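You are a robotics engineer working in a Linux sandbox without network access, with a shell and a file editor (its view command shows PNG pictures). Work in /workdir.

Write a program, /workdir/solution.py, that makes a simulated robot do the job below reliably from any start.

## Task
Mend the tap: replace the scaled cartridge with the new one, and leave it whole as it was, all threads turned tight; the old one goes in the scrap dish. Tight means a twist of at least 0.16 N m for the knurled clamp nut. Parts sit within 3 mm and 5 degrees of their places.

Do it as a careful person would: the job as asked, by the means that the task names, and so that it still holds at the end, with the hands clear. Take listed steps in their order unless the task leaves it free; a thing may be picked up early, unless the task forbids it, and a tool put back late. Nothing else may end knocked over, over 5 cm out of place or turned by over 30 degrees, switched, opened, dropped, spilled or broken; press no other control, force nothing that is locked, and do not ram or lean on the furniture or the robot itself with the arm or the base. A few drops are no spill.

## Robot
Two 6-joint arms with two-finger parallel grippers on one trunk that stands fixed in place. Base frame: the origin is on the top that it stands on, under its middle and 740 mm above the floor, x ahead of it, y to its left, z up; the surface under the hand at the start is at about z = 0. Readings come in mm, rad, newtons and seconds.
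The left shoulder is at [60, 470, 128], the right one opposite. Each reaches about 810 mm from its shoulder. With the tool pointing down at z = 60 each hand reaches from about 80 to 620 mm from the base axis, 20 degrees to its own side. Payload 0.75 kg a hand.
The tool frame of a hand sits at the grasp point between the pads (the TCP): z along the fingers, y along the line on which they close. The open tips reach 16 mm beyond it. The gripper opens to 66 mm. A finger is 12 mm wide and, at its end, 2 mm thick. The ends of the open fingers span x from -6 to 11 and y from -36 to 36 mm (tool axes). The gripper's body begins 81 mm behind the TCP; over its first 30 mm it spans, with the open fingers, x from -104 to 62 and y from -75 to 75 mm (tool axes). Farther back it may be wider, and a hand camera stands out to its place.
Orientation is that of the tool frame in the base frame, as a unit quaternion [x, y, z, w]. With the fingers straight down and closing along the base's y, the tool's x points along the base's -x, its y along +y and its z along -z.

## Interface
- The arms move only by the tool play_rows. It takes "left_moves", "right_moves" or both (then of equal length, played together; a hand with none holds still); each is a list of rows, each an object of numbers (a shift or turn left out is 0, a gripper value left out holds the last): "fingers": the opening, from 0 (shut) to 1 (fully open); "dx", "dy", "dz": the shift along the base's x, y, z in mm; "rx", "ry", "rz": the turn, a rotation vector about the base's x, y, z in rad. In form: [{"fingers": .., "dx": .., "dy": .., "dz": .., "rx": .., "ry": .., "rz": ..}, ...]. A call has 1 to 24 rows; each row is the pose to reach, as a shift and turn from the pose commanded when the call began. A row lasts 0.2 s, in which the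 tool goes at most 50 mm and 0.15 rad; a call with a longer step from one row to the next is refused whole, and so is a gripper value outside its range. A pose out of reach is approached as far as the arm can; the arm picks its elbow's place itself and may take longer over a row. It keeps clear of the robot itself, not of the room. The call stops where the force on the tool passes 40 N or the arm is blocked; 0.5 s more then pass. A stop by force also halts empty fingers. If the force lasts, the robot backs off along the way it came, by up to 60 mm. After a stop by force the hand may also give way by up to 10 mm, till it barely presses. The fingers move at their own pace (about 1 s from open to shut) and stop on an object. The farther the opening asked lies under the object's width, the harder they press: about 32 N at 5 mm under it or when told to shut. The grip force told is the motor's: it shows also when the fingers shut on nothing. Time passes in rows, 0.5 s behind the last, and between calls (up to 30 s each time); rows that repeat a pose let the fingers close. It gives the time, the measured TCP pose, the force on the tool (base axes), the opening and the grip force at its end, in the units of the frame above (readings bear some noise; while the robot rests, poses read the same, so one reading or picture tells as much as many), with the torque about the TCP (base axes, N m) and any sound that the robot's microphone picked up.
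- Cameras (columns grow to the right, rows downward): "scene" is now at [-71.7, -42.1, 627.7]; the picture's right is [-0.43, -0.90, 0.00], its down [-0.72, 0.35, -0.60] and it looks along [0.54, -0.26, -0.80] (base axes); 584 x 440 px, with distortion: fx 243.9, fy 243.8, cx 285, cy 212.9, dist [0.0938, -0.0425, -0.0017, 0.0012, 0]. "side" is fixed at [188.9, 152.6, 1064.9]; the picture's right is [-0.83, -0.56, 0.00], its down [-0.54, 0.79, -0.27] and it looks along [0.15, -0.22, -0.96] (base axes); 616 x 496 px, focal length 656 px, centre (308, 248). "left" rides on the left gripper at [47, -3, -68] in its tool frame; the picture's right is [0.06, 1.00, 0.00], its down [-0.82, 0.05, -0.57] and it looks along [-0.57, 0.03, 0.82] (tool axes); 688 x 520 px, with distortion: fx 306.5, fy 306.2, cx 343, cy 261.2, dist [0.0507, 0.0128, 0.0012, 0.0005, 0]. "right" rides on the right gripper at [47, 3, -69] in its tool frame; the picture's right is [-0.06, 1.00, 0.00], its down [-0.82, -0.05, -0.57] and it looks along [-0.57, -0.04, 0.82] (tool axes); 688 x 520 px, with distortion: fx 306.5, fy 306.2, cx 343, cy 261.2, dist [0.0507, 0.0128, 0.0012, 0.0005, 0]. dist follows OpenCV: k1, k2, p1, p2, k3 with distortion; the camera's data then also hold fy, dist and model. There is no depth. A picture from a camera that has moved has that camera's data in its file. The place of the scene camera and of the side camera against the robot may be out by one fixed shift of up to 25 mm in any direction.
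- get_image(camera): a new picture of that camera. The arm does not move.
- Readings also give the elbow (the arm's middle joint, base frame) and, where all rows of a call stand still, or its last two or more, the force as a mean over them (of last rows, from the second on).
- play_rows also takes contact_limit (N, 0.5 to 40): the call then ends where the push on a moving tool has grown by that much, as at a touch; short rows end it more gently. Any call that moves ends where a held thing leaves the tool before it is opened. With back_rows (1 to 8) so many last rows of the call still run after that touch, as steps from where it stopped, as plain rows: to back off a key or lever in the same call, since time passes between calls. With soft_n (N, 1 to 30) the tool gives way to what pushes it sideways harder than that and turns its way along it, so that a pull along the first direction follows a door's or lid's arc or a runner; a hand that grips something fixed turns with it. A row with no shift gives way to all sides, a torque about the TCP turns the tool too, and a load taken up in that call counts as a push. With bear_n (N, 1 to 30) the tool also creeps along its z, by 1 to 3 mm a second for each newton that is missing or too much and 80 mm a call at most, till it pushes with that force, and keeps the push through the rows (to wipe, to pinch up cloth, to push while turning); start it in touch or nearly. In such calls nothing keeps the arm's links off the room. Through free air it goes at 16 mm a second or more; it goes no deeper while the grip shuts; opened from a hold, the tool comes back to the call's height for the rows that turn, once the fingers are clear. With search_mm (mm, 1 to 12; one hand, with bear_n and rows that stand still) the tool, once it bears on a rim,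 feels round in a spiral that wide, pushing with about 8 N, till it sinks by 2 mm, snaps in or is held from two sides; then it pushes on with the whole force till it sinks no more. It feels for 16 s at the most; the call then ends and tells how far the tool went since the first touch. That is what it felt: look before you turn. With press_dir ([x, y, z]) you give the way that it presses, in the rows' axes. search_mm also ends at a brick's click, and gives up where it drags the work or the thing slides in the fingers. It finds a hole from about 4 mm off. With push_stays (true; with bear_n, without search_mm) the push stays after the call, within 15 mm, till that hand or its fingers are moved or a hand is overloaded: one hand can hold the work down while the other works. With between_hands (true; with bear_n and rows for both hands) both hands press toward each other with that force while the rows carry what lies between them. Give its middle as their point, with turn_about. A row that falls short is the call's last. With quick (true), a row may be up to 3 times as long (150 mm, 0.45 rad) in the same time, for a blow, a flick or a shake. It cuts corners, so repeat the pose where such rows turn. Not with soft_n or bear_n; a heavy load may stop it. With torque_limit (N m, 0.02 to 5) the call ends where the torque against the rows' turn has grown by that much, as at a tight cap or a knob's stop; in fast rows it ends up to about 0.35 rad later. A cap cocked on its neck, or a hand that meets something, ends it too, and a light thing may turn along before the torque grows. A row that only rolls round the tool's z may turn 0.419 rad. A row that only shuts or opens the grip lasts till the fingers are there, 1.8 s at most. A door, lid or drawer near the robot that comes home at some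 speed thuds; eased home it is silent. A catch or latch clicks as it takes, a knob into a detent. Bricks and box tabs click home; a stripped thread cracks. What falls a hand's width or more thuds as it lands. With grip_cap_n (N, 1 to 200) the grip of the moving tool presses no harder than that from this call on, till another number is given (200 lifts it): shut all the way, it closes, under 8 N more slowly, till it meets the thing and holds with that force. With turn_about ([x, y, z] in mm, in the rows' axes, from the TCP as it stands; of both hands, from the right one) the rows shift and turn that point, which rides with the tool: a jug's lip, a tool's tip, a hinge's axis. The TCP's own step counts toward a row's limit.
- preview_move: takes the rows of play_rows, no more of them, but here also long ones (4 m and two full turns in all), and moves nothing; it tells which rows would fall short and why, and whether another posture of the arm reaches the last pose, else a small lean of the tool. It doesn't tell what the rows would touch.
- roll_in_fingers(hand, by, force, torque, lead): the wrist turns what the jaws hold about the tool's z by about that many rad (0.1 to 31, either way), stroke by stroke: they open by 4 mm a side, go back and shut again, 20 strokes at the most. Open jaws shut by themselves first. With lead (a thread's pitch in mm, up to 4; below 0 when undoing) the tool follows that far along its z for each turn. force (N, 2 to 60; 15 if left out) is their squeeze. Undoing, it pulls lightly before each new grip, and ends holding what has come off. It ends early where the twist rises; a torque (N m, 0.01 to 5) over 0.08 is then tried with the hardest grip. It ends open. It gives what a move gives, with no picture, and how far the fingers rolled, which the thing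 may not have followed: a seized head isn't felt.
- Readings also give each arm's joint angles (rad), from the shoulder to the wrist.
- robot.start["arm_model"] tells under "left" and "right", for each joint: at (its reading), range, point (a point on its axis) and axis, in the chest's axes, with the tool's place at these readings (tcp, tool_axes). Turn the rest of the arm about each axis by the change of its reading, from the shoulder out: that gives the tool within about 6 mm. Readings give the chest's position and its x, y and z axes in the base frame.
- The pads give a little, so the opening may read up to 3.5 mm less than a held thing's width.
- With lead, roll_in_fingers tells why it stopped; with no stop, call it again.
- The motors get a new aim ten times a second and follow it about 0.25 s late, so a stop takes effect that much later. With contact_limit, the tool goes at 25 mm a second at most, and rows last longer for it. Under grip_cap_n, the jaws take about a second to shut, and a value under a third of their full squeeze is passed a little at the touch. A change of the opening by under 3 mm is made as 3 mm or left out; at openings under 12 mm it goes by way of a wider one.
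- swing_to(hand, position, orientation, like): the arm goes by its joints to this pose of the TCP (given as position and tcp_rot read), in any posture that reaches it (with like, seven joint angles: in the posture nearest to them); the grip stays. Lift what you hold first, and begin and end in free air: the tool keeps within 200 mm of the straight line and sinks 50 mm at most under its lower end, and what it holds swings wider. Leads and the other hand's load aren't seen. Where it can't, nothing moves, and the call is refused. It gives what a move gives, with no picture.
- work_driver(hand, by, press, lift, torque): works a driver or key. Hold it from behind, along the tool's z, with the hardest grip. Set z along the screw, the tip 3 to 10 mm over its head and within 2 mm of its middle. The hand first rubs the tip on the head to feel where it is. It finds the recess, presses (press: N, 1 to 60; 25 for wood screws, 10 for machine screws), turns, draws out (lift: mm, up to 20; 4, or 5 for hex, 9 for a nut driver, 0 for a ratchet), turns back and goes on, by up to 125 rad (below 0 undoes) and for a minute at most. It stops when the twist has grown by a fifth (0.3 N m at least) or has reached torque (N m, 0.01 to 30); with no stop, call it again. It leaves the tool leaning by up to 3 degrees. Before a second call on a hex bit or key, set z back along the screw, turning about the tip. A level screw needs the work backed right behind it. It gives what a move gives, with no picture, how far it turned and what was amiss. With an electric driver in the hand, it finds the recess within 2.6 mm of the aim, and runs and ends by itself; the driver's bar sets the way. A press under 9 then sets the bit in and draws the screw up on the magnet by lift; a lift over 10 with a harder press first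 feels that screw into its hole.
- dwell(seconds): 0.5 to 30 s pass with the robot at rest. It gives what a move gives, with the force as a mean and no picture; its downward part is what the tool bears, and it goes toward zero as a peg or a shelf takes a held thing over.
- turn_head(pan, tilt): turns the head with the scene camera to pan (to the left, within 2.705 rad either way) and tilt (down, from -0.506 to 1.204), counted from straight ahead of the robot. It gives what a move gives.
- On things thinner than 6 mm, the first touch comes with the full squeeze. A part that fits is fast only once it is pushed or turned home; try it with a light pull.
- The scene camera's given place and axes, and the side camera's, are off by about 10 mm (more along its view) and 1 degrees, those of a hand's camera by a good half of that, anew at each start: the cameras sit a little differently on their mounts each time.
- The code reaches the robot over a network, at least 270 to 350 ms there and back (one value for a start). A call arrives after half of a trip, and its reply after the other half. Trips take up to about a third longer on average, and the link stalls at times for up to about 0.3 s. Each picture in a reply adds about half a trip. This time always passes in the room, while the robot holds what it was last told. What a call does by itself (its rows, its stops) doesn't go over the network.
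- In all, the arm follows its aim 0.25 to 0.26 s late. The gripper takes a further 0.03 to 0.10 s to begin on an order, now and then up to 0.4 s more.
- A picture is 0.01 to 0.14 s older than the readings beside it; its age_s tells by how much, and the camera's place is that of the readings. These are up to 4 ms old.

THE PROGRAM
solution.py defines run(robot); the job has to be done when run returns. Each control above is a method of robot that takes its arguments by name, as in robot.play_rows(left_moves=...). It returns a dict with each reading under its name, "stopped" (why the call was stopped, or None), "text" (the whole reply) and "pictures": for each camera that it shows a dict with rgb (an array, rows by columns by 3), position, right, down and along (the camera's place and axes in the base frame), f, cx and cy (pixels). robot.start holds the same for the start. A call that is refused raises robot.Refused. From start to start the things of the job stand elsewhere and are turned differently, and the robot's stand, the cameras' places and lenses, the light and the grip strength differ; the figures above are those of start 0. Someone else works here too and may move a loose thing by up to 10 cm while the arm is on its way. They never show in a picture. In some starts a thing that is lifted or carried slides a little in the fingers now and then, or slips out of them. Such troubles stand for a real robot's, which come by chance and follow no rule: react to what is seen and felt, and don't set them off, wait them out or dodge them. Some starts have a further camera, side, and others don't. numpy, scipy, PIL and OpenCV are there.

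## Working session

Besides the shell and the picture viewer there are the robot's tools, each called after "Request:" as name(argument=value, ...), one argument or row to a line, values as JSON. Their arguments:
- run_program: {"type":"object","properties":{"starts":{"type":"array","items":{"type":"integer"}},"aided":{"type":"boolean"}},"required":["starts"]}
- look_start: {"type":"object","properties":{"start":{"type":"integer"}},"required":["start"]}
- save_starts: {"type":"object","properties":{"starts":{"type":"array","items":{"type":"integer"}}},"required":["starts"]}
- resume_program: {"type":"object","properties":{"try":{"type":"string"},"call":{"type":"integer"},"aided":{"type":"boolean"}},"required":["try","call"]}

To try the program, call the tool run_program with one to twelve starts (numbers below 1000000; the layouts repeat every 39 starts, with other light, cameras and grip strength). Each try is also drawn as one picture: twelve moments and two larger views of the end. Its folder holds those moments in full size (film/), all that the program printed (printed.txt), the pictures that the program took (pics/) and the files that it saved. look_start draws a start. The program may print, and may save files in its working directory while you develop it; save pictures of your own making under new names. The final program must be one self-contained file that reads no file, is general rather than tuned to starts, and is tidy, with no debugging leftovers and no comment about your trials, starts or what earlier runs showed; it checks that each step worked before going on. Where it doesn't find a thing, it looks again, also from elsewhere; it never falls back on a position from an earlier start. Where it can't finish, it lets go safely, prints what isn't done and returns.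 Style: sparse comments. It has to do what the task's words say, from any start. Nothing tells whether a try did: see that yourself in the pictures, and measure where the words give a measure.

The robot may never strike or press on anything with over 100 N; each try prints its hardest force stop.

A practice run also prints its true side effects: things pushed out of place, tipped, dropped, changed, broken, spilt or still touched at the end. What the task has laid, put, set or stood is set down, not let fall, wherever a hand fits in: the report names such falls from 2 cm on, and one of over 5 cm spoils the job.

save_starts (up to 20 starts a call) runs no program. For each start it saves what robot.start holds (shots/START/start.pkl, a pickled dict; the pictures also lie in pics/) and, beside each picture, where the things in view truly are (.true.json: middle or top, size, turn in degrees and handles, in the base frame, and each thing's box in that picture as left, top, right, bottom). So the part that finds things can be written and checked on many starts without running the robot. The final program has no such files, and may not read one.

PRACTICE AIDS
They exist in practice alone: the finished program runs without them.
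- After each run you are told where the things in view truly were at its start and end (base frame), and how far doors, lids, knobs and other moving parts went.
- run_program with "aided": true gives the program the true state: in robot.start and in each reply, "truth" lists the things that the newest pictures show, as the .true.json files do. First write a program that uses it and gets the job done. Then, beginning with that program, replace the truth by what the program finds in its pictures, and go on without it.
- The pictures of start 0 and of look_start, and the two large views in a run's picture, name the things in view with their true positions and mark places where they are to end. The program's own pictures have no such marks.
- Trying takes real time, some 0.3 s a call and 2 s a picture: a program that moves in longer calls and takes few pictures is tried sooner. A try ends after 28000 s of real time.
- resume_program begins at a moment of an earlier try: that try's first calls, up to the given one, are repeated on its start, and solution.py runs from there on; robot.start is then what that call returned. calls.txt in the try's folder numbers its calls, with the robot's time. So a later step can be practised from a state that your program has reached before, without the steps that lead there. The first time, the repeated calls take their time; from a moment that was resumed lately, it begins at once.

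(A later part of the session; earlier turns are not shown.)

```bash
cd /workdir && cat src/f_job.py
```

```text
THREAD_LENGTH, THREAD_TURN = 4.6, 19.0
STROKE = 5.6
SNUG, TIGHT = 0.2, 0.36
FIRM, FIRMEST = 25.0, 30.0
NUT_GRIP = np.array([1.5, 0.0, TIP])


class Job(Bench):
    """Takes the tap apart and builds it up again."""

    wound = 0.0

    def clear_height(self, part, on_tap):
        """The height at which fingertips, or a held part, pass over the part's place."""
        return max(self.stack_top(part), self.rest(part) + part.height) + 10 if on_tap else CLEAR_HEIGHT + 13

    def rest(self, part):
        """The height at which a part comes to rest when it is put on."""
        return part.seat + THREAD_LENGTH * (part is self.nut)

    def lifts(self, part, on_tap):
        """How far above its grasp the hand must be to leave the place, empty and loaded."""
        foot = part.seat if on_tap else BOARD_TOP
        return (self.clear_height(part, on_tap) - foot - part.tip,
                self.stack_top(part) + 10 - foot if on_tap else CLEAR_HEIGHT)

    def opening(self, part):
        return min(FULL_OPEN, 2 * part.radius + 18)

    def workable(self, arm, part, poses, on_tap, grasps, room):
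        """Whether the hand has reach and room for these grasps of the part, and to rise from there."""
        posts, points = self.posts(part, column=not on_tap), hand_points(self.opening(part))
        q = arm.joints(np.stack([grasps, shifted(grasps, max(self.lifts(part, on_tap)) * UP)]))
        good = (arm.spare(q) > room / 120).all(0)
        good &= apply(grasps, points[points[:, 2] < -30])[..., 2].min(-1) > BOARD_TOP + room
        good[good] = (clearance(arm, q[:, good], points, posts, self.survey.board) > room).all(0)
        if len(part.limb):
            fingers = apply(np.linalg.inv(poses) @ grasps, points[points[:, 2] > -30])
            good &= (norm(fingers[..., None, :2] - part.posts[2:, :2]) - part.limb[:, 1]).min((-1, -2)) > 0.4 * room
        return good

    def ways_to_grip(self, part, outward, steep):
        """Yaws and tilts of the hand, and what speaks against each."""
        source = self.where(part)
        yaws, tilts = outward + np.radians(np.arange(-150, 151, 15)), TILTS if steep else TILTS[TILTS < 0.3]
        if lying(source):
            yaws, tilts = heading(source[:3, 2]) + np.array([0, np.pi]), [RIGHTING_TILT, -0.35, 0, 0.3]
        elif not upright(source):
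            tilts = [RIGHTING_TILT]
        yaw, tilt = grid(yaws, tilts).reshape(-1, 2).T
        cost = 250 * np.abs(tilt) + 10 * wrap(yaw - outward)**2
        return yaw, tilt, cost + 20 * np.cos(yaw - heading(source[:3, 0])) * (part is self.lever)

    def plan(self, part, targets, costs, onto_tap=False, arms=None, steep=False, room=12.0):
        """The cheapest hand, grasp and target with which a part can be carried, or None."""
        source, best = self.where(part), None
        for arm in arms or self.arms:
            yaw, tilt, cost = self.ways_to_grip(part, heading(source[:3, 3] - arm.shoulder), steep or not (part.on_tap or onto_tap))
            grasps = grasp_pose(part, source, yaw, tilt)
            ways = np.flatnonzero(self.workable(arm, part, source, part.on_tap, grasps, room))
            total = cost[ways, None] + 15 * (arm is not self.arm) + costs
            total += 0.2 * np.maximum(norm(targets[:, :3, 3] - arm.shoulder) - 480, 0)
            order = np.argsort(total, axis=None)
            for batch in np.array_split(order, len(order) // 400 + 1):
                i, j = np.unravel_index(batch, total.shape)
                good = self.workable(arm, part, targets[j], onto_tap, targets[j] @ np.linalg.inv(source) @ grasps[ways[i]], room)
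                if good.any():
                    i, j = i[good][0], j[good][0]
                    if best is None or total[i, j] < best[0]:
                        best = total[i, j], arm, yaw[ways[i]], tilt[ways[i]], targets[j]
                    break
        return best and best[1:]

    def gaps(self, part, spots):
        """The room between the part, standing at each spot, and the other things."""
        own, posts = apply(spots, part.posts[:, :3] * (1, 1, 0))[..., :2], self.posts(part)
        return (norm(own[:, :, None] - posts[:, :2]) - posts[:, 2] - part.posts[:, 2, None]).min((1, 2))

    def free_spots(self, part, step=15.0):
        """Places on the board where a part can stand, and what speaks against each."""
        spots = frame(self.board_points(step, 40.0), turn(2, heading(self.survey.tap[:3, 0])))
        gap = self.gaps(part, spots)
        costs = 0.1 * norm(spots[:, :2, 3] - self.survey.tap[:2, 3]) + 1.5 * np.maximum(65 - gap, 0)
        if part is not self.new and not self.new.on_tap:
            own = apply(spots, part.posts[:, :3] * (1, 1, 0))[..., :2]
            costs += 1.5 * np.maximum(130 - norm(own - self.new.pose[:2, 3]).min(1), 0)
        return spots[gap > 22], costs[gap > 22]

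    def any_spots(self, part):
        """The same with the part turned any way or, as a last resort, on its side."""
        spots, costs = self.free_spots(part, 25.0)
        places, yaws = spots[:, None, :3, 3], heading(self.survey.tap[:3, 0]) + ALL_ROUND
        poses = np.concatenate([frame(places, turn(2, yaws)), part.laid(places, yaws)], 1)
        return poses.reshape(-1, 4, 4), np.ravel(costs[:, None] + np.r_[40 * np.abs(wrap(ALL_ROUND)), np.full(len(yaws), 1e3)])

    def plan_righting(self, part):
        """A plan that stands a fallen part up, or lays it so that it can be stood up next."""
        spots, costs = self.any_spots(part)
        laid = part.laid(np.zeros(3), 0.0)
        grasps = spots @ np.linalg.inv(laid) @ grasp_pose(part, laid, 0.0, RIGHTING_TILT)
        useful = np.any([self.workable(arm, part, spots, False, grasps, 13.5) for arm in self.arms] + [upright(spots)], 0)
        plan = partial(self.plan, part, spots[useful], costs[useful])
        return plan(room=9.0) or plan(room=4.0)

    def plan_relay(self, part, target):
        """A plan that brings the part to where the hand nearer to the target can take it over."""
        giver, taker = sorted(self.arms, key=lambda arm: -norm(arm.shoulder - target[:3, 3]))
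        spots, costs = self.free_spots(part)
        far = norm(spots[:, :3, 3] - taker.shoulder)
        nearer = far < min(620, norm(self.where(part)[:3, 3] - taker.shoulder) - 30 + 1e3 * part.on_tap)
        return self.plan(part, spots[nearer], (costs + 0.6 * np.maximum(far - 460, 0))[nearer], arms=[giver])

    def still_there(self, part, across):
        """Looks at a part that is about to be gripped, and returns its pose."""
        was = self.where(part)
        self.expect(part, self.look(), across)
        tru(part)
        now = self.where(part)
        if norm((now - was)[:3, 3]) > across + 5 or norm((now - was)[:2, 0]) > 0.15:
            raise Mishap("the " + part.name + " has been moved")
        return now

    def approach(self, part, arm, yaw, tilt):
        """Brings the open fingers round a part."""
        self.use(arm)
        above = self.lifts(part, part.on_tap)[0] * UP
        self.travel(shifted(grasp_pose(part, self.where(part), yaw, tilt), above), self.opening(part))
        now = self.still_there(part, 7.0)
        grasp, height = grasp_pose(part, now, yaw, tilt), min(3.0, 0.2 * part.height)
        if not self.workable(arm, part, now, part.on_tap, grasp[None], 3.0):
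            raise Mishap("there is no room to grip the " + part.name)
        arm.settle(shifted(grasp, above), PAD, 3.0, 9.0)
        self.around = part
        arm.settle(shifted(grasp, 1.5 * UP), PAD, 2.0, 3.0)
        arm.settle(grasp_pose(part, self.still_there(part, 4.0), yaw, tilt), PAD, 1.2, height)

    def take(self, part, arm, yaw, tilt):
        self.approach(part, arm, yaw, tilt)
        above = shifted(arm.pose, self.lifts(part, part.on_tap)[1] * UP)
        arm.grip(0, 25 if part.height < 10 else 200)
        dbg("   grip", arm.width, arm.squeeze)
        if not -5 < arm.width - 2 * part.radius < 2:
            raise Mishap("the fingers missed the " + part.name)
        self.held, self.in_hand = part, np.linalg.inv(arm.pose) @ self.where(part)
        self.in_hand[1, 3] = 0
        if part.on_tap:
            self.pull_off(part)
        arm.slide(above, 7.0)
        part.on_tap, self.around = False, None
        self.look_in_hand()

    def pull_off(self, part):
        for _, force in self.arm.drive(1, 8.0):
            if self.where(part)[2, 3] > min(part.entry, part.seat + 18):
                return
            if force > (10 if part is self.nut else FIRMEST):
                break
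        raise Mishap("the " + part.name + " won't come off")

    def holding_at(self, pose):
        return pose @ np.linalg.inv(self.in_hand)

    def hover(self, pose, across, height):
        """Brings the held part to a pose in free air."""
        self.arm.settle(self.holding_at(pose), self.in_hand[:3, 3], across, height)

    def let_go(self, on_tap, height):
        """Leaves the held part standing at a height."""
        part, pose = self.held, self.where(self.held)
        pose = frame((*pose[:2, 3], height), turn(2, heading(pose[:3, 0])) if upright(pose) else pose[:3, :3])
        part.on_tap, part.pose = on_tap, np.linalg.inv(self.survey.tap) @ pose if on_tap else pose
        self.held, self.around = None, part
        self.withdraw()

    def withdraw(self):
        """Opens the fingers and rises clear of the part that they are round."""
        arm, part = self.arm, self.around
        arm.relax()
        arm.grip(self.opening(part))
        rise = self.clear_height(part, part.on_tap) - arm.tips[2]
        arm.slide(shifted(arm.pose, max(rise, 0) * UP))
        self.around = None

    def set_down(self, spot):
        part = self.held
        self.hover(shifted(spot, 3.5 * UP), 3.0, 3.0)
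        for lag, _ in self.arm.drive(-1, 3.0):
            gap = self.where(part)[2, 3] - spot[2, 3]
            if lag > 2.8 + 6 * (gap > 2.5) or gap < -8:
                break
        dbg("   down at", self.where(part)[:3, 3])
        self.let_go(False, spot[2, 3])
        self.expect(part, self.look())
        tru(part)

    def can_stand(self, spots, room):
        """Whether the held part can be set down at the spots."""
        reached = self.workable(self.arm, self.held, spots, False, self.holding_at(spots), room)
        return reached & (self.gaps(self.held, spots) > room)

    def park(self, spot):
        self.travel(self.holding_at(shifted(spot, CLEAR_HEIGHT * UP)))
        self.look_in_hand()
        if not self.can_stand(spot[None], 3.0):
            raise Mishap("the place for the " + self.held.name + " is taken")
        self.set_down(spot)

    def dish_spot(self):
        return flat(*self.dish.pose[:2, 3], heading(self.where(self.old)[:3, 0]), DISH_FLOOR)

    def dish_filled(self, picture):
        """Whether the old cartridge shows in the dish, be it standing or lying."""
        span, picture = np.arange(-40, 41, 2.0), self.unexplained(picture, self.old, self.dish)
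        uv = picture.project(apply(self.dish.pose, grid(span, span, [20]).reshape(-1, 3)))
        dbg("   dish", 4 * (sample(picture.likeness("tan"), uv) * picture.shows(uv)).sum())
        return 4 * (sample(picture.likeness("tan"), uv) * picture.shows(uv)).sum() > 500

    def scrap(self, spot):
        self.travel(self.holding_at(shifted(spot, CLEAR_HEIGHT * UP)))
        self.dish.lost = not self.find_dish([self.look_in_hand()])
        if self.dish.lost:
            raise Mishap("the scrap dish isn't seen")
        if norm(self.dish_spot()[:3, 3] - spot[:3, 3]) > 20:
            raise Mishap("the scrap dish has been moved")
        self.set_down(frame(self.dish_spot()[:3, 3], spot[:3, :3]))

    def push_on(self, part, aim):
        """Lowers the held part onto the tap; False if it lands on a rim."""
        arm, sliding = self.arm, 0.0
        for _, force in arm.drive(-1, 8.0 if part is self.shroud else 4.0, apply(self.holding_at(aim), [PAD])[0]):
            height = self.where(part)[2, 3]
            if height > part.entry - 2.5:
                if force > 7:
                    return False
            elif force > FIRM or height < part.seat - 3 or "snap" in arm.heard:
                break
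            elif part is self.shroud or part.ledge and height > self.rest(part) + (3.5 if part.snaps else 1.2):
                sliding = max(force, 0.0)
            elif force > min(sliding + 5, 18):
                break
        return True

    def check_hold(self, seat):
        """Makes sure that the part, as it is held now, can be put on its seat."""
        part, tips = self.held, apply(np.linalg.inv(self.in_hand), [PAD])[0]
        if tips[2] > part.tip + 10 or not self.workable(self.arm, part, seat, True, self.holding_at(seat)[None], 1.0):
            raise Mishap("the " + part.name + " has slid in the fingers")

    def fit_on(self, seat):
        arm, part = self.arm, self.held
        self.check_hold(seat)
        above = self.holding_at(self.on_axis(part, self.stack_top() + 10))
        self.travel(above)
        self.look_in_hand()
        self.check_hold(seat)
        self.hover(self.on_axis(part, self.stack_top() + 10), 2.0, 6.0)
        arm.heard = ""
        for aside in np.vstack([np.zeros((2, 3)), circle(1.0, 0, 5), circle(2.0, 0, 8)]):
            if self.where(part)[2, 3] > part.entry + 20:
                self.hover(self.on_axis(part, part.entry + 10), 1.5, 4.0)
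                self.look_in_hand()
            aim = shifted(self.on_axis(part, part.entry + 4), aside)
            self.hover(aim, 0.4, 2.5)
            if self.push_on(part, aim):
                self.let_go(True, max(self.where(part)[2, 3], self.rest(part)))
                return self.check_seat(part)
            arm.relax()
            arm.slide(shifted(arm.pose, (part.entry + 12 - self.where(part)[2, 3]) * UP))
            self.look_in_hand()
        if self.new.on_tap:
            self.free_hand()
            self.travel(above)
            self.find_stem(self.look())
        raise Mishap("the " + part.name + " won't go on")

    def check_seat(self, part):
        """Makes sure that a part sits in its place, pushing it down if it isn't home."""
        for pushes in range(3):
            picture = self.look()
            self.expect(part, picture, 4.0, 8.0)
            tru(part, self.body, self.new)
            proud = part.pose[2, 3] - part.radius * norm(part.pose[:2, 2]) - self.rest(part)
            home = "snap" in self.arm.heard if part.snaps else proud < 1.8 + 0.7 * pushes
            turned = part is self.lever and abs(heading(part.pose[:3, 0])) > 0.06
            if home or turned or not part.push or pushes == 2:
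                break
            self.push_down(part)
        if turned or proud > (2.5 if part.snaps else 3.2):
            raise Mishap("the " + part.name + " isn't in its place")
        part.pose = flat(*part.pose[:2, 3], 0, self.rest(part))
        self.confirm(part, picture, 2.0)
        if part is not self.lever:
            self.find_stem(picture)

    def push_down(self, part):
        """Pushes a part to its seat with the fingertips."""
        arm, (radius, height) = self.arm, part.ledge
        axes, self.around = arm.pose[:3, :3], part
        arm.grip(2 * radius - 1)
        arm.settle(frame(apply(self.where(part), [(height + 6) * UP])[0] - axes @ PAD, axes), PAD, 0.5, 2.5)
        for _, force in arm.drive(-1, aim=self.on_axis(part, part.seat + height)[:3, 3]):
            if force > part.push or arm.tips[2] < part.seat + height - 4 or "snap" in arm.heard:
                break
        arm.relax()
        arm.slide(shifted(arm.pose, 6 * UP))
        part.pose[2, 3] = (part.pose[2, 3] + part.seat) / 2
        self.withdraw()

    def find_stem(self, picture):
        """Notes how the new cartridge leans, since the parts above it go over its stem."""
        ways = np.array(ROCKING) * (0.22 if self.nut.on_tap else 1)
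        pose, score = self.new.fit(picture, self.on_axis(self.new, self.new.seat), ways, others=self.standing(self.new))
        dbg("   stem", score, np.degrees(pose[:2, 2]))
        if score > self.new.least:
            self.new.pose = np.linalg.inv(self.survey.tap) @ pose

    def options(self, part, deliver):
        """Plans for a part, best first, each with what is to be done at its end."""
        aside = partial(self.plan, part, *self.free_spots(part))
        if deliver != self.park:
            target = self.dish_spot() if deliver == self.scrap else self.on_axis(part, part.seat)
            direct = partial(self.plan, part, target[None], np.zeros(1), deliver == self.fit_on)
            yield direct(), deliver
            yield self.plan_relay(part, target), self.park
            yield direct(steep=True), deliver
        yield aside(), self.park
        yield aside(steep=True), self.park
        yield aside(steep=True, room=4.0), self.park

    def carry(self, part, deliver):
        """One go at bringing a part to the board, the dish or the tap. False if it only got part of the way."""
        for plan, finish in self.options(part, deliver):
            if plan:
                arm, yaw, tilt, target = plan
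                dbg(" plan", part.name, finish.__name__, arm.side, np.degrees([yaw, tilt]), target[:3, 3])
                self.take(part, arm, yaw, tilt)
                finish(target)
                return finish == deliver
        raise Trouble("no hand can carry the " + part.name)

    @contextmanager
    def at_nut(self):
        """Has the open fingers round the nut meanwhile."""
        arm = self.nearest_arm(self.survey.tap[:3, 3])
        yaw, pose = heading(self.survey.tap[:3, 3] - arm.shoulder), self.where(self.nut)
        tilt = TILTS[self.workable(arm, self.nut, pose, True, grasp_pose(self.nut, pose, yaw, TILTS), 12.0).argmax()]
        self.approach(self.nut, arm, yaw, tilt)
        way_in = arm.pose
        try:
            yield arm
        finally:
            self.release_nut(0.0)
            arm.slide(way_in)
            self.withdraw()

    def release_nut(self, roll):
        arm = self.arm
        if arm.width < 2 * self.nut.radius + 8:
            arm.relax()
            arm.grip(self.opening(self.nut))
        arm.roll(roll - arm.sense * arm.reading[5])

    def grip_nut(self, roll, force):
        """Rolls the open hand to the start of a stroke, looks at the nut and grips it upright."""
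        arm, nut = self.arm, self.nut

        def centre(across):
            axes = downward(heading(-arm.pose[:3, 0]))
            arm.settle(frame(self.survey.tap[:3, 3] + (nut.seat + nut.tip + 2) * UP - axes @ NUT_GRIP, axes), NUT_GRIP, across, 4.0)

        if arm.width > 2 * nut.radius + 8:
            centre(2.5)
        self.release_nut(roll)
        self.expect(nut, self.look(), 3.0, 3.0)
        tru(nut, self.body)
        centre(0.7)
        arm.grip(0, force)
        dbg("   grip", arm.width, arm.squeeze, arm.moment)
        if abs(arm.width - 2 * nut.radius + 1) > 3:
            raise Mishap("the fingers missed the clamp nut")

    def unscrew(self):
        with self.at_nut() as arm:
            for _ in range(4):
                self.grip_nut(STROKE / 2, 200)
                arm.roll(-STROKE)
                dbg("   stroke", arm.moment, arm.force, arm.width, arm.pose[:3, 3])
        self.nut.pose[2, 3], self.wound = self.rest(self.nut), 0.0

    def twist(self, angle, steps):
        """Turns the nut clockwise, step by step, and yields the torque."""
        for _ in range(steps):
            self.arm.roll(angle)
            self.wound += angle
            dbg("   turn", self.arm.sense * self.arm.reading[5], self.arm.moment, self.arm.force, self.arm.width, self.arm.pose[:3, 3])
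            yield self.arm.moment[2]

    def tighten(self):
        self.arm.grip(0)
        torques = []
        for torque in self.twist(0.03, 10):
            torques.append(torque)
            if sum(torques[-2:]) >= 2 * TIGHT:
                return True
        return np.mean(torques[-4:]) > 0.8 * TIGHT

    def screw(self):
        """Runs the nut down with a light grip and tightens it with a hard one. True if it is tight and fully down."""
        tight = False
        with self.at_nut() as arm:
            for _ in range(7):
                self.grip_nut(-STROKE / 2, 18)
                next(arm.drive(-1, 3.0))
                far = self.wound + STROKE < 0.9 * THREAD_TURN and self.nut.pose[2, 3] > self.nut.seat + 1.5
                steps = 3 if far else 20
                tight = any(torque > SNUG for torque in self.twist(STROKE / steps, steps)) and self.tighten()
                if tight:
                    break
        picture = self.look()
        self.expect(self.nut, picture, 3.0, 5.0)
        tru(self.nut, self.body, self.new)
        if not tight or self.nut.pose[2, 3] > self.nut.seat + 2:
            return False
        self.nut.pose[2, 3] = self.nut.seat
        self.find_stem(picture)
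        return True

    def tell_ends(self, part):
        """Looks along a part, to make sure which end is its top."""
        pose, scores = part.pose, np.zeros(2)
        ways = [pose, part.reversed(pose)]
        self.use(self.nearest_arm(pose[:3, 3]))
        views = self.viewpoints(self.arm, pose[:3, 3], 12)
        for view in sorted(views, key=lambda view: -abs(unit((view - pose)[:3, 3]) @ pose[:3, 2]))[:2]:
            self.travel(view, FULL_OPEN)
            picture = self.look()
            scores += [self.measure(part, picture, way, [4 * ALONG_X, 4 * ALONG_Y, 0.15 * ABOUT_Z])[1] for way in ways]
        part.pose, part.lost = ways[scores.argmax()], not scores.any()
        if part.lost:
            raise Mishap("the " + part.name + " isn't where it should be")

    def stand_up(self, part):
        """Finds a part if it is lost, and stands it up if it has fallen over."""
        self.locate(part)
        if upright(part.pose):
            return
        for _ in range(5):
            self.tell_ends(part)
            if upright(part.pose):
                return
            plan = self.plan_righting(part)
            if not plan:
                break
            dbg(" plan", part.name, "righting", plan[0].side, np.degrees(plan[1:3]), plan[3][:3, 3], plan[3][:3, 2])
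            self.take(part, *plan[:3])
            self.park(plan[3])
        raise Trouble("the " + part.name + " has fallen over and can't be stood up")

    def take_off(self, part):
        self.stand_up(part)
        if part is self.nut and part.on_tap:
            self.unscrew()
        return not part.on_tap or self.carry(part, self.park)

    def discard(self, part):
        self.locate(self.dish)
        if part.lost and not part.on_tap and self.dish_filled(self.look()):
            part.pose, part.lost = self.dish_spot(), False
        self.stand_up(part)
        return norm((self.where(part) - self.dish.pose)[:2, 3]) < 30 or self.carry(part, self.scrap)

    def put_on(self, part):
        self.stand_up(part)
        if part is not self.nut:
            return self.carry(part, self.fit_on)
        if part.on_tap or self.carry(part, self.fit_on):
            if self.screw():
                return True
            self.take_off(part)
        return False

    def free_hand(self):
        """Leaves whatever is held in a safe place, and rises clear."""
        arm, part = self.arm, self.held
        if part:
            arm.play([arm.command] * 5)
            pose = self.where(part)
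            on_tap = norm((pose - self.survey.tap)[:2, 3]) < 15 and pose[2, 3] < part.entry - 1
            if on_tap or arm.width < 2 * part.radius - 8:
                part.lost = True
                return self.let_go(on_tap, max(pose[2, 3], part.seat) if on_tap else BOARD_TOP)
            part.on_tap = False
            spots, costs = self.any_spots(part)
            spot = spots[np.argmin(costs + 0.3 * norm(spots[:, :3, 3] - pose[:3, 3]) + 1e4 * ~self.can_stand(spots, 10.0))]
            self.travel(self.holding_at(shifted(spot, CLEAR_HEIGHT * UP)))
            with suppress(Mishap):
                self.look_in_hand()
            self.set_down(spot)
        elif self.around:
            self.withdraw()

    def persist(self, step):
        for _ in range(10):
            try:
                self.free_hand()
                if step():
                    return
            except (Mishap, self.robot.Refused) as mishap:
                print("Trying again:", mishap)
        raise Trouble("it failed too often")

    def retire(self):
        self.use(None)
        return True

    def steps(self):
        stack = [self.collar, self.nut, self.ring, self.shroud, self.lever]
        return ([("find the things", self.calibrate)]
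                + [("take off the " + part.name, partial(self.take_off, part)) for part in stack[::-1]]
                + [("put the old cartridge in the scrap dish", partial(self.discard, self.old))]
                + [("fit the " + part.name, partial(self.put_on, part)) for part in [self.new] + stack]
                + [("take the hands away", self.retire)])


def run(robot):
    job = Job(robot)
    steps = job.steps()
    for i, (_, step) in enumerate(steps):
        try:
            job.persist(step)
        except Trouble as trouble:
            print("Stopped:", trouble)
            print("Not done:", "; ".join(words for words, _ in steps[i:-1]))
            with suppress(Trouble):
                job.persist(job.retire)
            return
```

```bash
cd /workdir && cat src/b_see.py
```

```text
BOARD_TOP = 8.0
BOARD_HALF = np.array([165.0, 340.0])
BOARD_COLOUR = np.array([96.0, 120.0, 103.0], np.float32)
PLATE_TOP = 21.7
PLATE_HALF = np.array([74.8, 59.8])
DISH_HALF = np.array([55.0, 55.0])
AXIS_ON_PLATE = -20.0
# Outline of a finger as its camera sees it: tool x, distance from the pad, tool z.
FINGER = np.array([[22, 80, -30], [22, 30, -30], [16.9, 26.2, -30], [9.2, 0.1, 16], [-0.8, 0, 15.6], [-24.4, 6.6, -50]])


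def greenness(rgb):
    return rgb[..., 1] - (rgb[..., 0] + rgb[..., 2]) / 2


def sample(image, uv):
    shape = uv.shape[:-1]
    uv = uv.reshape(-1, 2).astype(np.float32)
    rows = np.resize(uv, (len(uv) // 4096 + 1, min(4096, len(uv) + 1), 2))
    values = cv2.remap(image, rows, None, cv2.INTER_LINEAR, borderMode=cv2.BORDER_REPLICATE)
    return values.reshape((-1,) + image.shape[2:])[:len(uv)].reshape(shape + image.shape[2:])


def grid(*axes):
    return np.stack(np.meshgrid(*axes, indexing="ij"), -1)


class Picture:
    """A picture in colours scaled to those of the board, with the camera's model."""

    def __init__(self, shot, arm=None):
        self.shot, self.arm, self.colours = shot, arm, {}
        if arm:
            self.reading, self.width = arm.reading, arm.width
        rgb = cv2.GaussianBlur(shot["rgb"].astype(np.float32), (0, 0), 0.8)
        some = rgb[::4, ::4].reshape(-1, 3)
        level = some.mean(1)
        board = some[(level > 45) & (greenness(some) > 0.11 * level) & (np.abs(some[:, 2] / (some[:, 1] + 1) - 0.78) < 0.22)]
        self.rgb = rgb * BOARD_COLOUR / np.median(board, 0) if len(board) > 200 else rgb
        self.green = greenness(self.rgb)
        self.grey = self.rgb.mean(2)
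        self.root = np.sqrt(self.rgb + 10)
        self.glare = np.clip((rgb.min(2) - 170) / 40, 0, 1)
        self.free = np.ones(self.grey.shape, np.float32)
        self.camera = camera_pose(shot)

    def project(self, points, camera=None):
        camera = self.camera if camera is None else camera
        p = (points - camera[:3, 3]) @ camera[:3, :3]
        depth = np.maximum(p[..., 2], 1.0)
        x, y = p[..., 0] / depth, p[..., 1] / depth
        k1, k2, p1, p2, k3 = self.shot["dist"]
        r = np.minimum(x * x + y * y, 3.0)
        a = 1 + r * (k1 + r * (k2 + r * k3))
        return np.stack([self.shot["f"] * (x * a + 2 * p1 * x * y + p2 * (r + 2 * x * x)) + self.shot["cx"],
                         self.shot["fy"] * (y * a + p1 * (r + 2 * y * y) + 2 * p2 * x * y) + self.shot["cy"]], -1)

    def likeness(self, colour):
        """How much each pixel is of a colour, from 0 to 1."""
        if colour not in self.colours:
            r, g, b = np.moveaxis(self.rgb, -1, 0) / (self.grey + 8)
            green = np.minimum(g - (r + b) / 2 - 0.05, g - r) / 0.06
            amount = {"green": green, "not green": 1 - green,
                      "white": np.minimum(1 - green, np.minimum((self.grey - 55) / 20, (0.45 - np.abs(r - b)) / 0.15)),
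                      "tan": np.minimum(np.minimum(r - b - 0.08, r - g + 0.02), 0.35 - r + g) / 0.06,
                      "red": np.minimum(r - g - 0.3, 0.35 - g + b) / 0.2,
                      "brass": np.maximum(np.minimum(g - b - 0.25, r - g + 0.15) / 0.2, 0.8 * self.glare),
                      "blue": (b - np.maximum(r, g) - 0.08) / 0.15}[colour]
            self.colours[colour] = np.clip(amount, 0, 1).astype(np.float32)
        return self.colours[colour]

    def shows(self, uv):
        return sample(self.free, uv) > 0.5

    def mask_fingers(self, mount):
        free = np.zeros(self.grey.shape, np.uint8)
        free[3:-3, 3:-3] = 1
        if self.arm:
            for side in (-1, 1):
                corners = finger_outline(self.width, side)
                line = np.concatenate([np.linspace(a, b, 8) for a, b in zip(corners, corners[1:])])
                uv = np.clip(self.project(line, mount), -2000, 2000)
                uv = np.r_[uv, [[uv[-1, 0], 2000], [side * 2000, 2000], [side * 2000, uv[0, 1]]]].astype(np.int32)
                cv2.fillPoly(free, [uv], 0)
                cv2.polylines(free, [uv], True, 0, 5)
        self.free = free.astype(np.float32)

    def without(self, shapes):
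        """A copy in which some convex shapes count as out of view."""
        rest = copy(self)
        rest.free = self.free.copy()
        for points in shapes:
            hull = cv2.convexHull(np.clip(self.project(points), -3000, 3000).astype(np.int32))
            cv2.fillConvexPoly(rest.free, hull, 0)
            cv2.polylines(rest.free, [hull], True, 0, 7)
        return rest

    def normals(self, points, outward, along, camera):
        """Pixels of edge points, and the edge's normals in the picture."""
        uv = self.project(points, camera)
        normal = unit(self.project(points + 0.2 * along, camera) - uv)[:, ::-1] * (1, -1)
        side = np.sign(((self.project(points + 0.2 * outward, camera) - uv) * normal).sum(1))
        return uv, normal * side[:, None]

    def find_edges(self, channel, uv, normal, reach, least):
        """The strongest rise of a channel along each normal, and the grey before and behind it."""
        steps = np.arange(-np.ceil(reach.max()) - 3, np.ceil(reach.max()) + 3.1, 0.5)
        line = uv[:, None] + normal[:, None] * steps[:, None]
        along = normal[:, None, ::-1] * (1, -1)
        profile = np.mean([sample(channel, line + along * k) for k in range(-2, 3)], 0)
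        rise, steps = profile[:, 6:] - profile[:, :-6], steps[3:-3]
        best = np.where(np.abs(steps) <= reach[:, None], rise, -np.inf).argmax(1)
        a, b, c = (rise[np.arange(len(uv)), best + k] for k in (-1, 0, 1))
        found = uv + normal * (steps[best] + 0.25 * np.clip((a - c) / np.minimum(a - 2 * b + c, -1e-6), -2, 2))[:, None]
        good = (b > least) & (b >= a) & (b >= c)
        return found, good, sample(self.grey, found - 2.5 * normal), sample(self.grey, found + 2.5 * normal)

    def find_rectangle(self, half, height, colour, yaws):
        """Searches the work top for a green, red or dark rectangle. Returns a score, and its place and yaw."""
        step = 3.0
        spots = grid(np.arange(60, 660, step), np.arange(-560, 560, step), [height])[:, :, 0]
        uv = self.project(spots)
        rgb = sample(self.rgb, uv)
        level = rgb.mean(-1) + 5
        green = np.clip(greenness(rgb) / level / 0.08 - 1, -1, 1)
        plain = (np.ptp(rgb, axis=-1) < 0.45 * level) & (level < 135)
        alike = {"green": green, "dark": np.where((green < 0) & ~plain, 0.1, -green),
                 "red": 1.5 * sample(self.likeness("red"), uv) - 0.5}[colour]
        alike = (alike * self.shows(uv)).astype(np.float32)
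        span = np.arange(-np.ceil(norm(half) / step) - 6, np.ceil(norm(half) / step) + 7) * step
        best = (-1.0, None)
        for yaw in yaws:
            inside = (half - np.abs(grid(span, span) @ turn(2, yaw)[:2, :2])).min(-1)
            kernel = np.clip(inside / step, -1, 1) * (np.abs(inside) < 15)
            score = cv2.filter2D(alike, -1, (kernel / np.abs(kernel).sum()).astype(np.float32),
                                 borderType=cv2.BORDER_CONSTANT)
            if score.max() > best[0]:
                best = score.max(), np.r_[spots.reshape(-1, 3)[score.argmax(), :2], yaw]
        return best


def in_sight(points, picture, blockers, margin=-0.15):
    shown = np.ones(len(points), bool)
    for part, pose in blockers:
        back = np.linalg.inv(pose)
        shown &= ~part.hides(apply(back, points), apply(back, picture.camera[None, :3, 3])[0], margin)
    return shown


def finger_outline(width, side):
    return (FINGER + (0, width / 2, 0)) * (1, side, 1)


def rectangle_outline(half, top, eye, count):
    """Points, outward and edge directions of the outline of a slab on the board, seen from eye."""
    points, outward = [], []
    for out in np.array([(1, 0), (0, 1), (-1, 0), (0, -1)]):
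        line = half * (out + np.linspace(-0.96, 0.96, count)[:, None] * out[::-1])
        points.append(np.c_[line, np.full(count, BOARD_TOP if (eye[:2] - half * out) @ out > 0 else top)])
        outward += [np.r_[out, 0]] * count
    return np.vstack(points), np.array(outward), np.cross(UP, outward)


class Survey:
    """Kalman filter of the joints' offsets, the cameras' mounts and the places of board and tap."""

    OFFSET = {"left": slice(0, 6), "right": slice(12, 18)}
    MOUNT = {"left": slice(6, 12), "right": slice(18, 24)}
    HEAD, BOARD, PLATE, SWAY = slice(24, 30), slice(30, 33), slice(33, 36), slice(36, 42)
    HAND_DOUBT = [0.025] * 6 + [7.0] * 3 + [0.007] * 3
    DOUBT = np.array(HAND_DOUBT * 2 + [20.0] * 3 + [0.02] * 3 + [60.0, 60.0, 0.3] * 2 + [8e-4] * 6)

    def __init__(self):
        self.x = np.zeros(len(self.DOUBT))
        self.cov = np.diag(self.DOUBT**2)

    @property
    def board(self):
        return flat(*self.x[self.BOARD])

    @property
    def plate(self):
        return flat(*self.x[self.PLATE])

    @property
    def tap(self):
        return self.plate @ flat(AXIS_ON_PLATE, 0, 0)

    def doubt_tap(self, mm):
        self.cov[self.PLATE, self.PLATE] += np.diag([mm, mm, mm / 100])**2

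    def mount(self, arm, x=None):
        return nudged(arm.given_mount, (self.x if x is None else x)[self.MOUNT[arm.side]])

    def cameras(self, picture, x):
        """The camera's pose in the base, and in the frames of the things it is checked on."""
        arm = picture.arm
        if arm:
            mount = self.mount(arm, x)
            camera = arm.tool(picture.reading + x[self.OFFSET[arm.side]] + x[self.SWAY]) @ mount
        else:
            mount = camera = nudged(camera_pose(picture.shot), x[self.HEAD])
        return {"base": camera, "fingers": mount, "board": np.linalg.inv(flat(*x[self.BOARD])) @ camera,
                "plate": np.linalg.inv(flat(*x[self.PLATE])) @ camera}

    def place(self, picture):
        cameras = self.cameras(picture, self.x)
        picture.camera = cameras["base"]
        picture.mask_fingers(cameras["fingers"])
        if picture.arm:
            picture.arm.offset = self.x[self.OFFSET[picture.arm.side]] + self.x[self.SWAY]
        return cameras

    def outline(self, picture, thing, camera):
        if thing == "board":
            points, outward, along = rectangle_outline(BOARD_HALF, BOARD_TOP, camera[:3, 3], 40)
            return points, -outward, along
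        if thing == "plate":
            return rectangle_outline(PLATE_HALF, PLATE_TOP, camera[:3, 3], 25)
        points, outward, along = [], [], []
        for side in (-1, 1):
            corners = finger_outline(picture.width, side)
            for i, first, last, out in ((2, 0.7, 0.95, (1, 0, 0)), (3, 0.2, 0.8, (0, -side, 0)), (4, 0.08, 0.55, (0, -side, 0))):
                way = corners[i + 1] - corners[i]
                points += list(corners[i] + np.linspace(first, last, 6)[:, None] * way)
                outward += [out] * 6
                along += [unit(way)] * 6
        return np.array(points), np.array(outward, float), np.array(along)

    def misses(self, picture, marks):
        """How far the marked points lie from where they are seen, and how that changes with the state."""
        def at(x):
            cameras = self.cameras(picture, x)
            return np.concatenate([((picture.project(points, cameras[thing]) - uv) * normal).sum(1)
                                   for thing, (points, uv, normal) in marks.items()])
        miss, steps = at(self.x), 1e-3 * self.DOUBT
        return miss, np.array([at(self.x + step) - miss for step in np.diag(steps)]).T / steps

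    def correct(self, picture, marks, prior, noise):
        mean, cov = prior
        for _ in range(3):
            miss, jac = self.misses(picture, marks)
            weight = 1 / (noise**2 + 2 * miss**2)
            known = np.linalg.inv(cov)
            self.cov = np.linalg.inv(known + jac.T @ (weight[:, None] * jac))
            self.x = self.x - self.cov @ (jac.T @ (weight * miss) + known @ (self.x - mean))

    def marks(self, picture, things, least_reach, blockers):
        """Edges found near where the things' outlines should be, and the share of each that agrees."""
        cameras, marks, shares = self.place(picture), {}, {}
        for thing in things:
            points, outward, along = self.outline(picture, thing, cameras[thing])
            uv, normal = picture.normals(points, outward, along, cameras[thing])
            jac = self.misses(picture, {thing: (points, uv, normal)})[1]
            reach = np.clip(3 * np.sqrt(((jac @ self.cov) * jac).sum(1)), least_reach, 25)
            if thing == "fingers":
                found, good, before, _ = picture.find_edges(np.minimum(picture.grey, 95), uv, normal, reach, 14)
                shown, good = np.ones(len(uv), bool), good & (before < 70)
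            else:
                found, good, before, behind = picture.find_edges(picture.green, uv, normal, reach, 4)
                shown = picture.shows(uv) & picture.shows(found)
                shown &= in_sight(apply(picture.camera @ np.linalg.inv(cameras[thing]), points), picture, blockers(), 1.5)
                good &= shown & ((thing == "plate") | (before > 0.9 * behind))
            marks[thing] = points[good], found[good], normal[good]
            shares[thing] = (good & (norm(found - uv) < 1.5)).sum(), shown.sum()
        return marks, shares

    def update(self, picture, things=("board", "plate"), guess=None, blockers=list):
        """Takes in a picture. Returns how many outline points of each thing agree, of how many in view."""
        self.x[self.SWAY] = self.cov[self.SWAY] = self.cov[:, self.SWAY] = 0
        self.cov[self.SWAY, self.SWAY] = np.diag(self.DOUBT[self.SWAY]**2)
        prior = self.x.copy(), self.cov.copy()
        if guess:
            self.place(picture)
            marks = {}
            for thing, pose in guess.items():
                camera = np.linalg.inv(flat(*pose)) @ picture.camera
                points, outward, along = self.outline(picture, thing, camera)
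                marks[thing] = (points, *picture.normals(points, outward, along, camera))
            self.correct(picture, marks, prior, 25.0)
        for least_reach, noise in ((6, 6.0), (4, 3.0), (3, 1.5), (2.5, 1.0)):
            self.correct(picture, self.marks(picture, things, least_reach, blockers)[0], prior, noise)
        return self.marks(picture, things, 2.5, blockers)[1]

    def search_plate(self, picture):
        self.place(picture)
        yaws = self.x[self.PLATE][2] + np.radians(np.arange(-90, 90, 4))
        return picture.find_rectangle(PLATE_HALF, (BOARD_TOP + PLATE_TOP) / 2, "dark", yaws)
```

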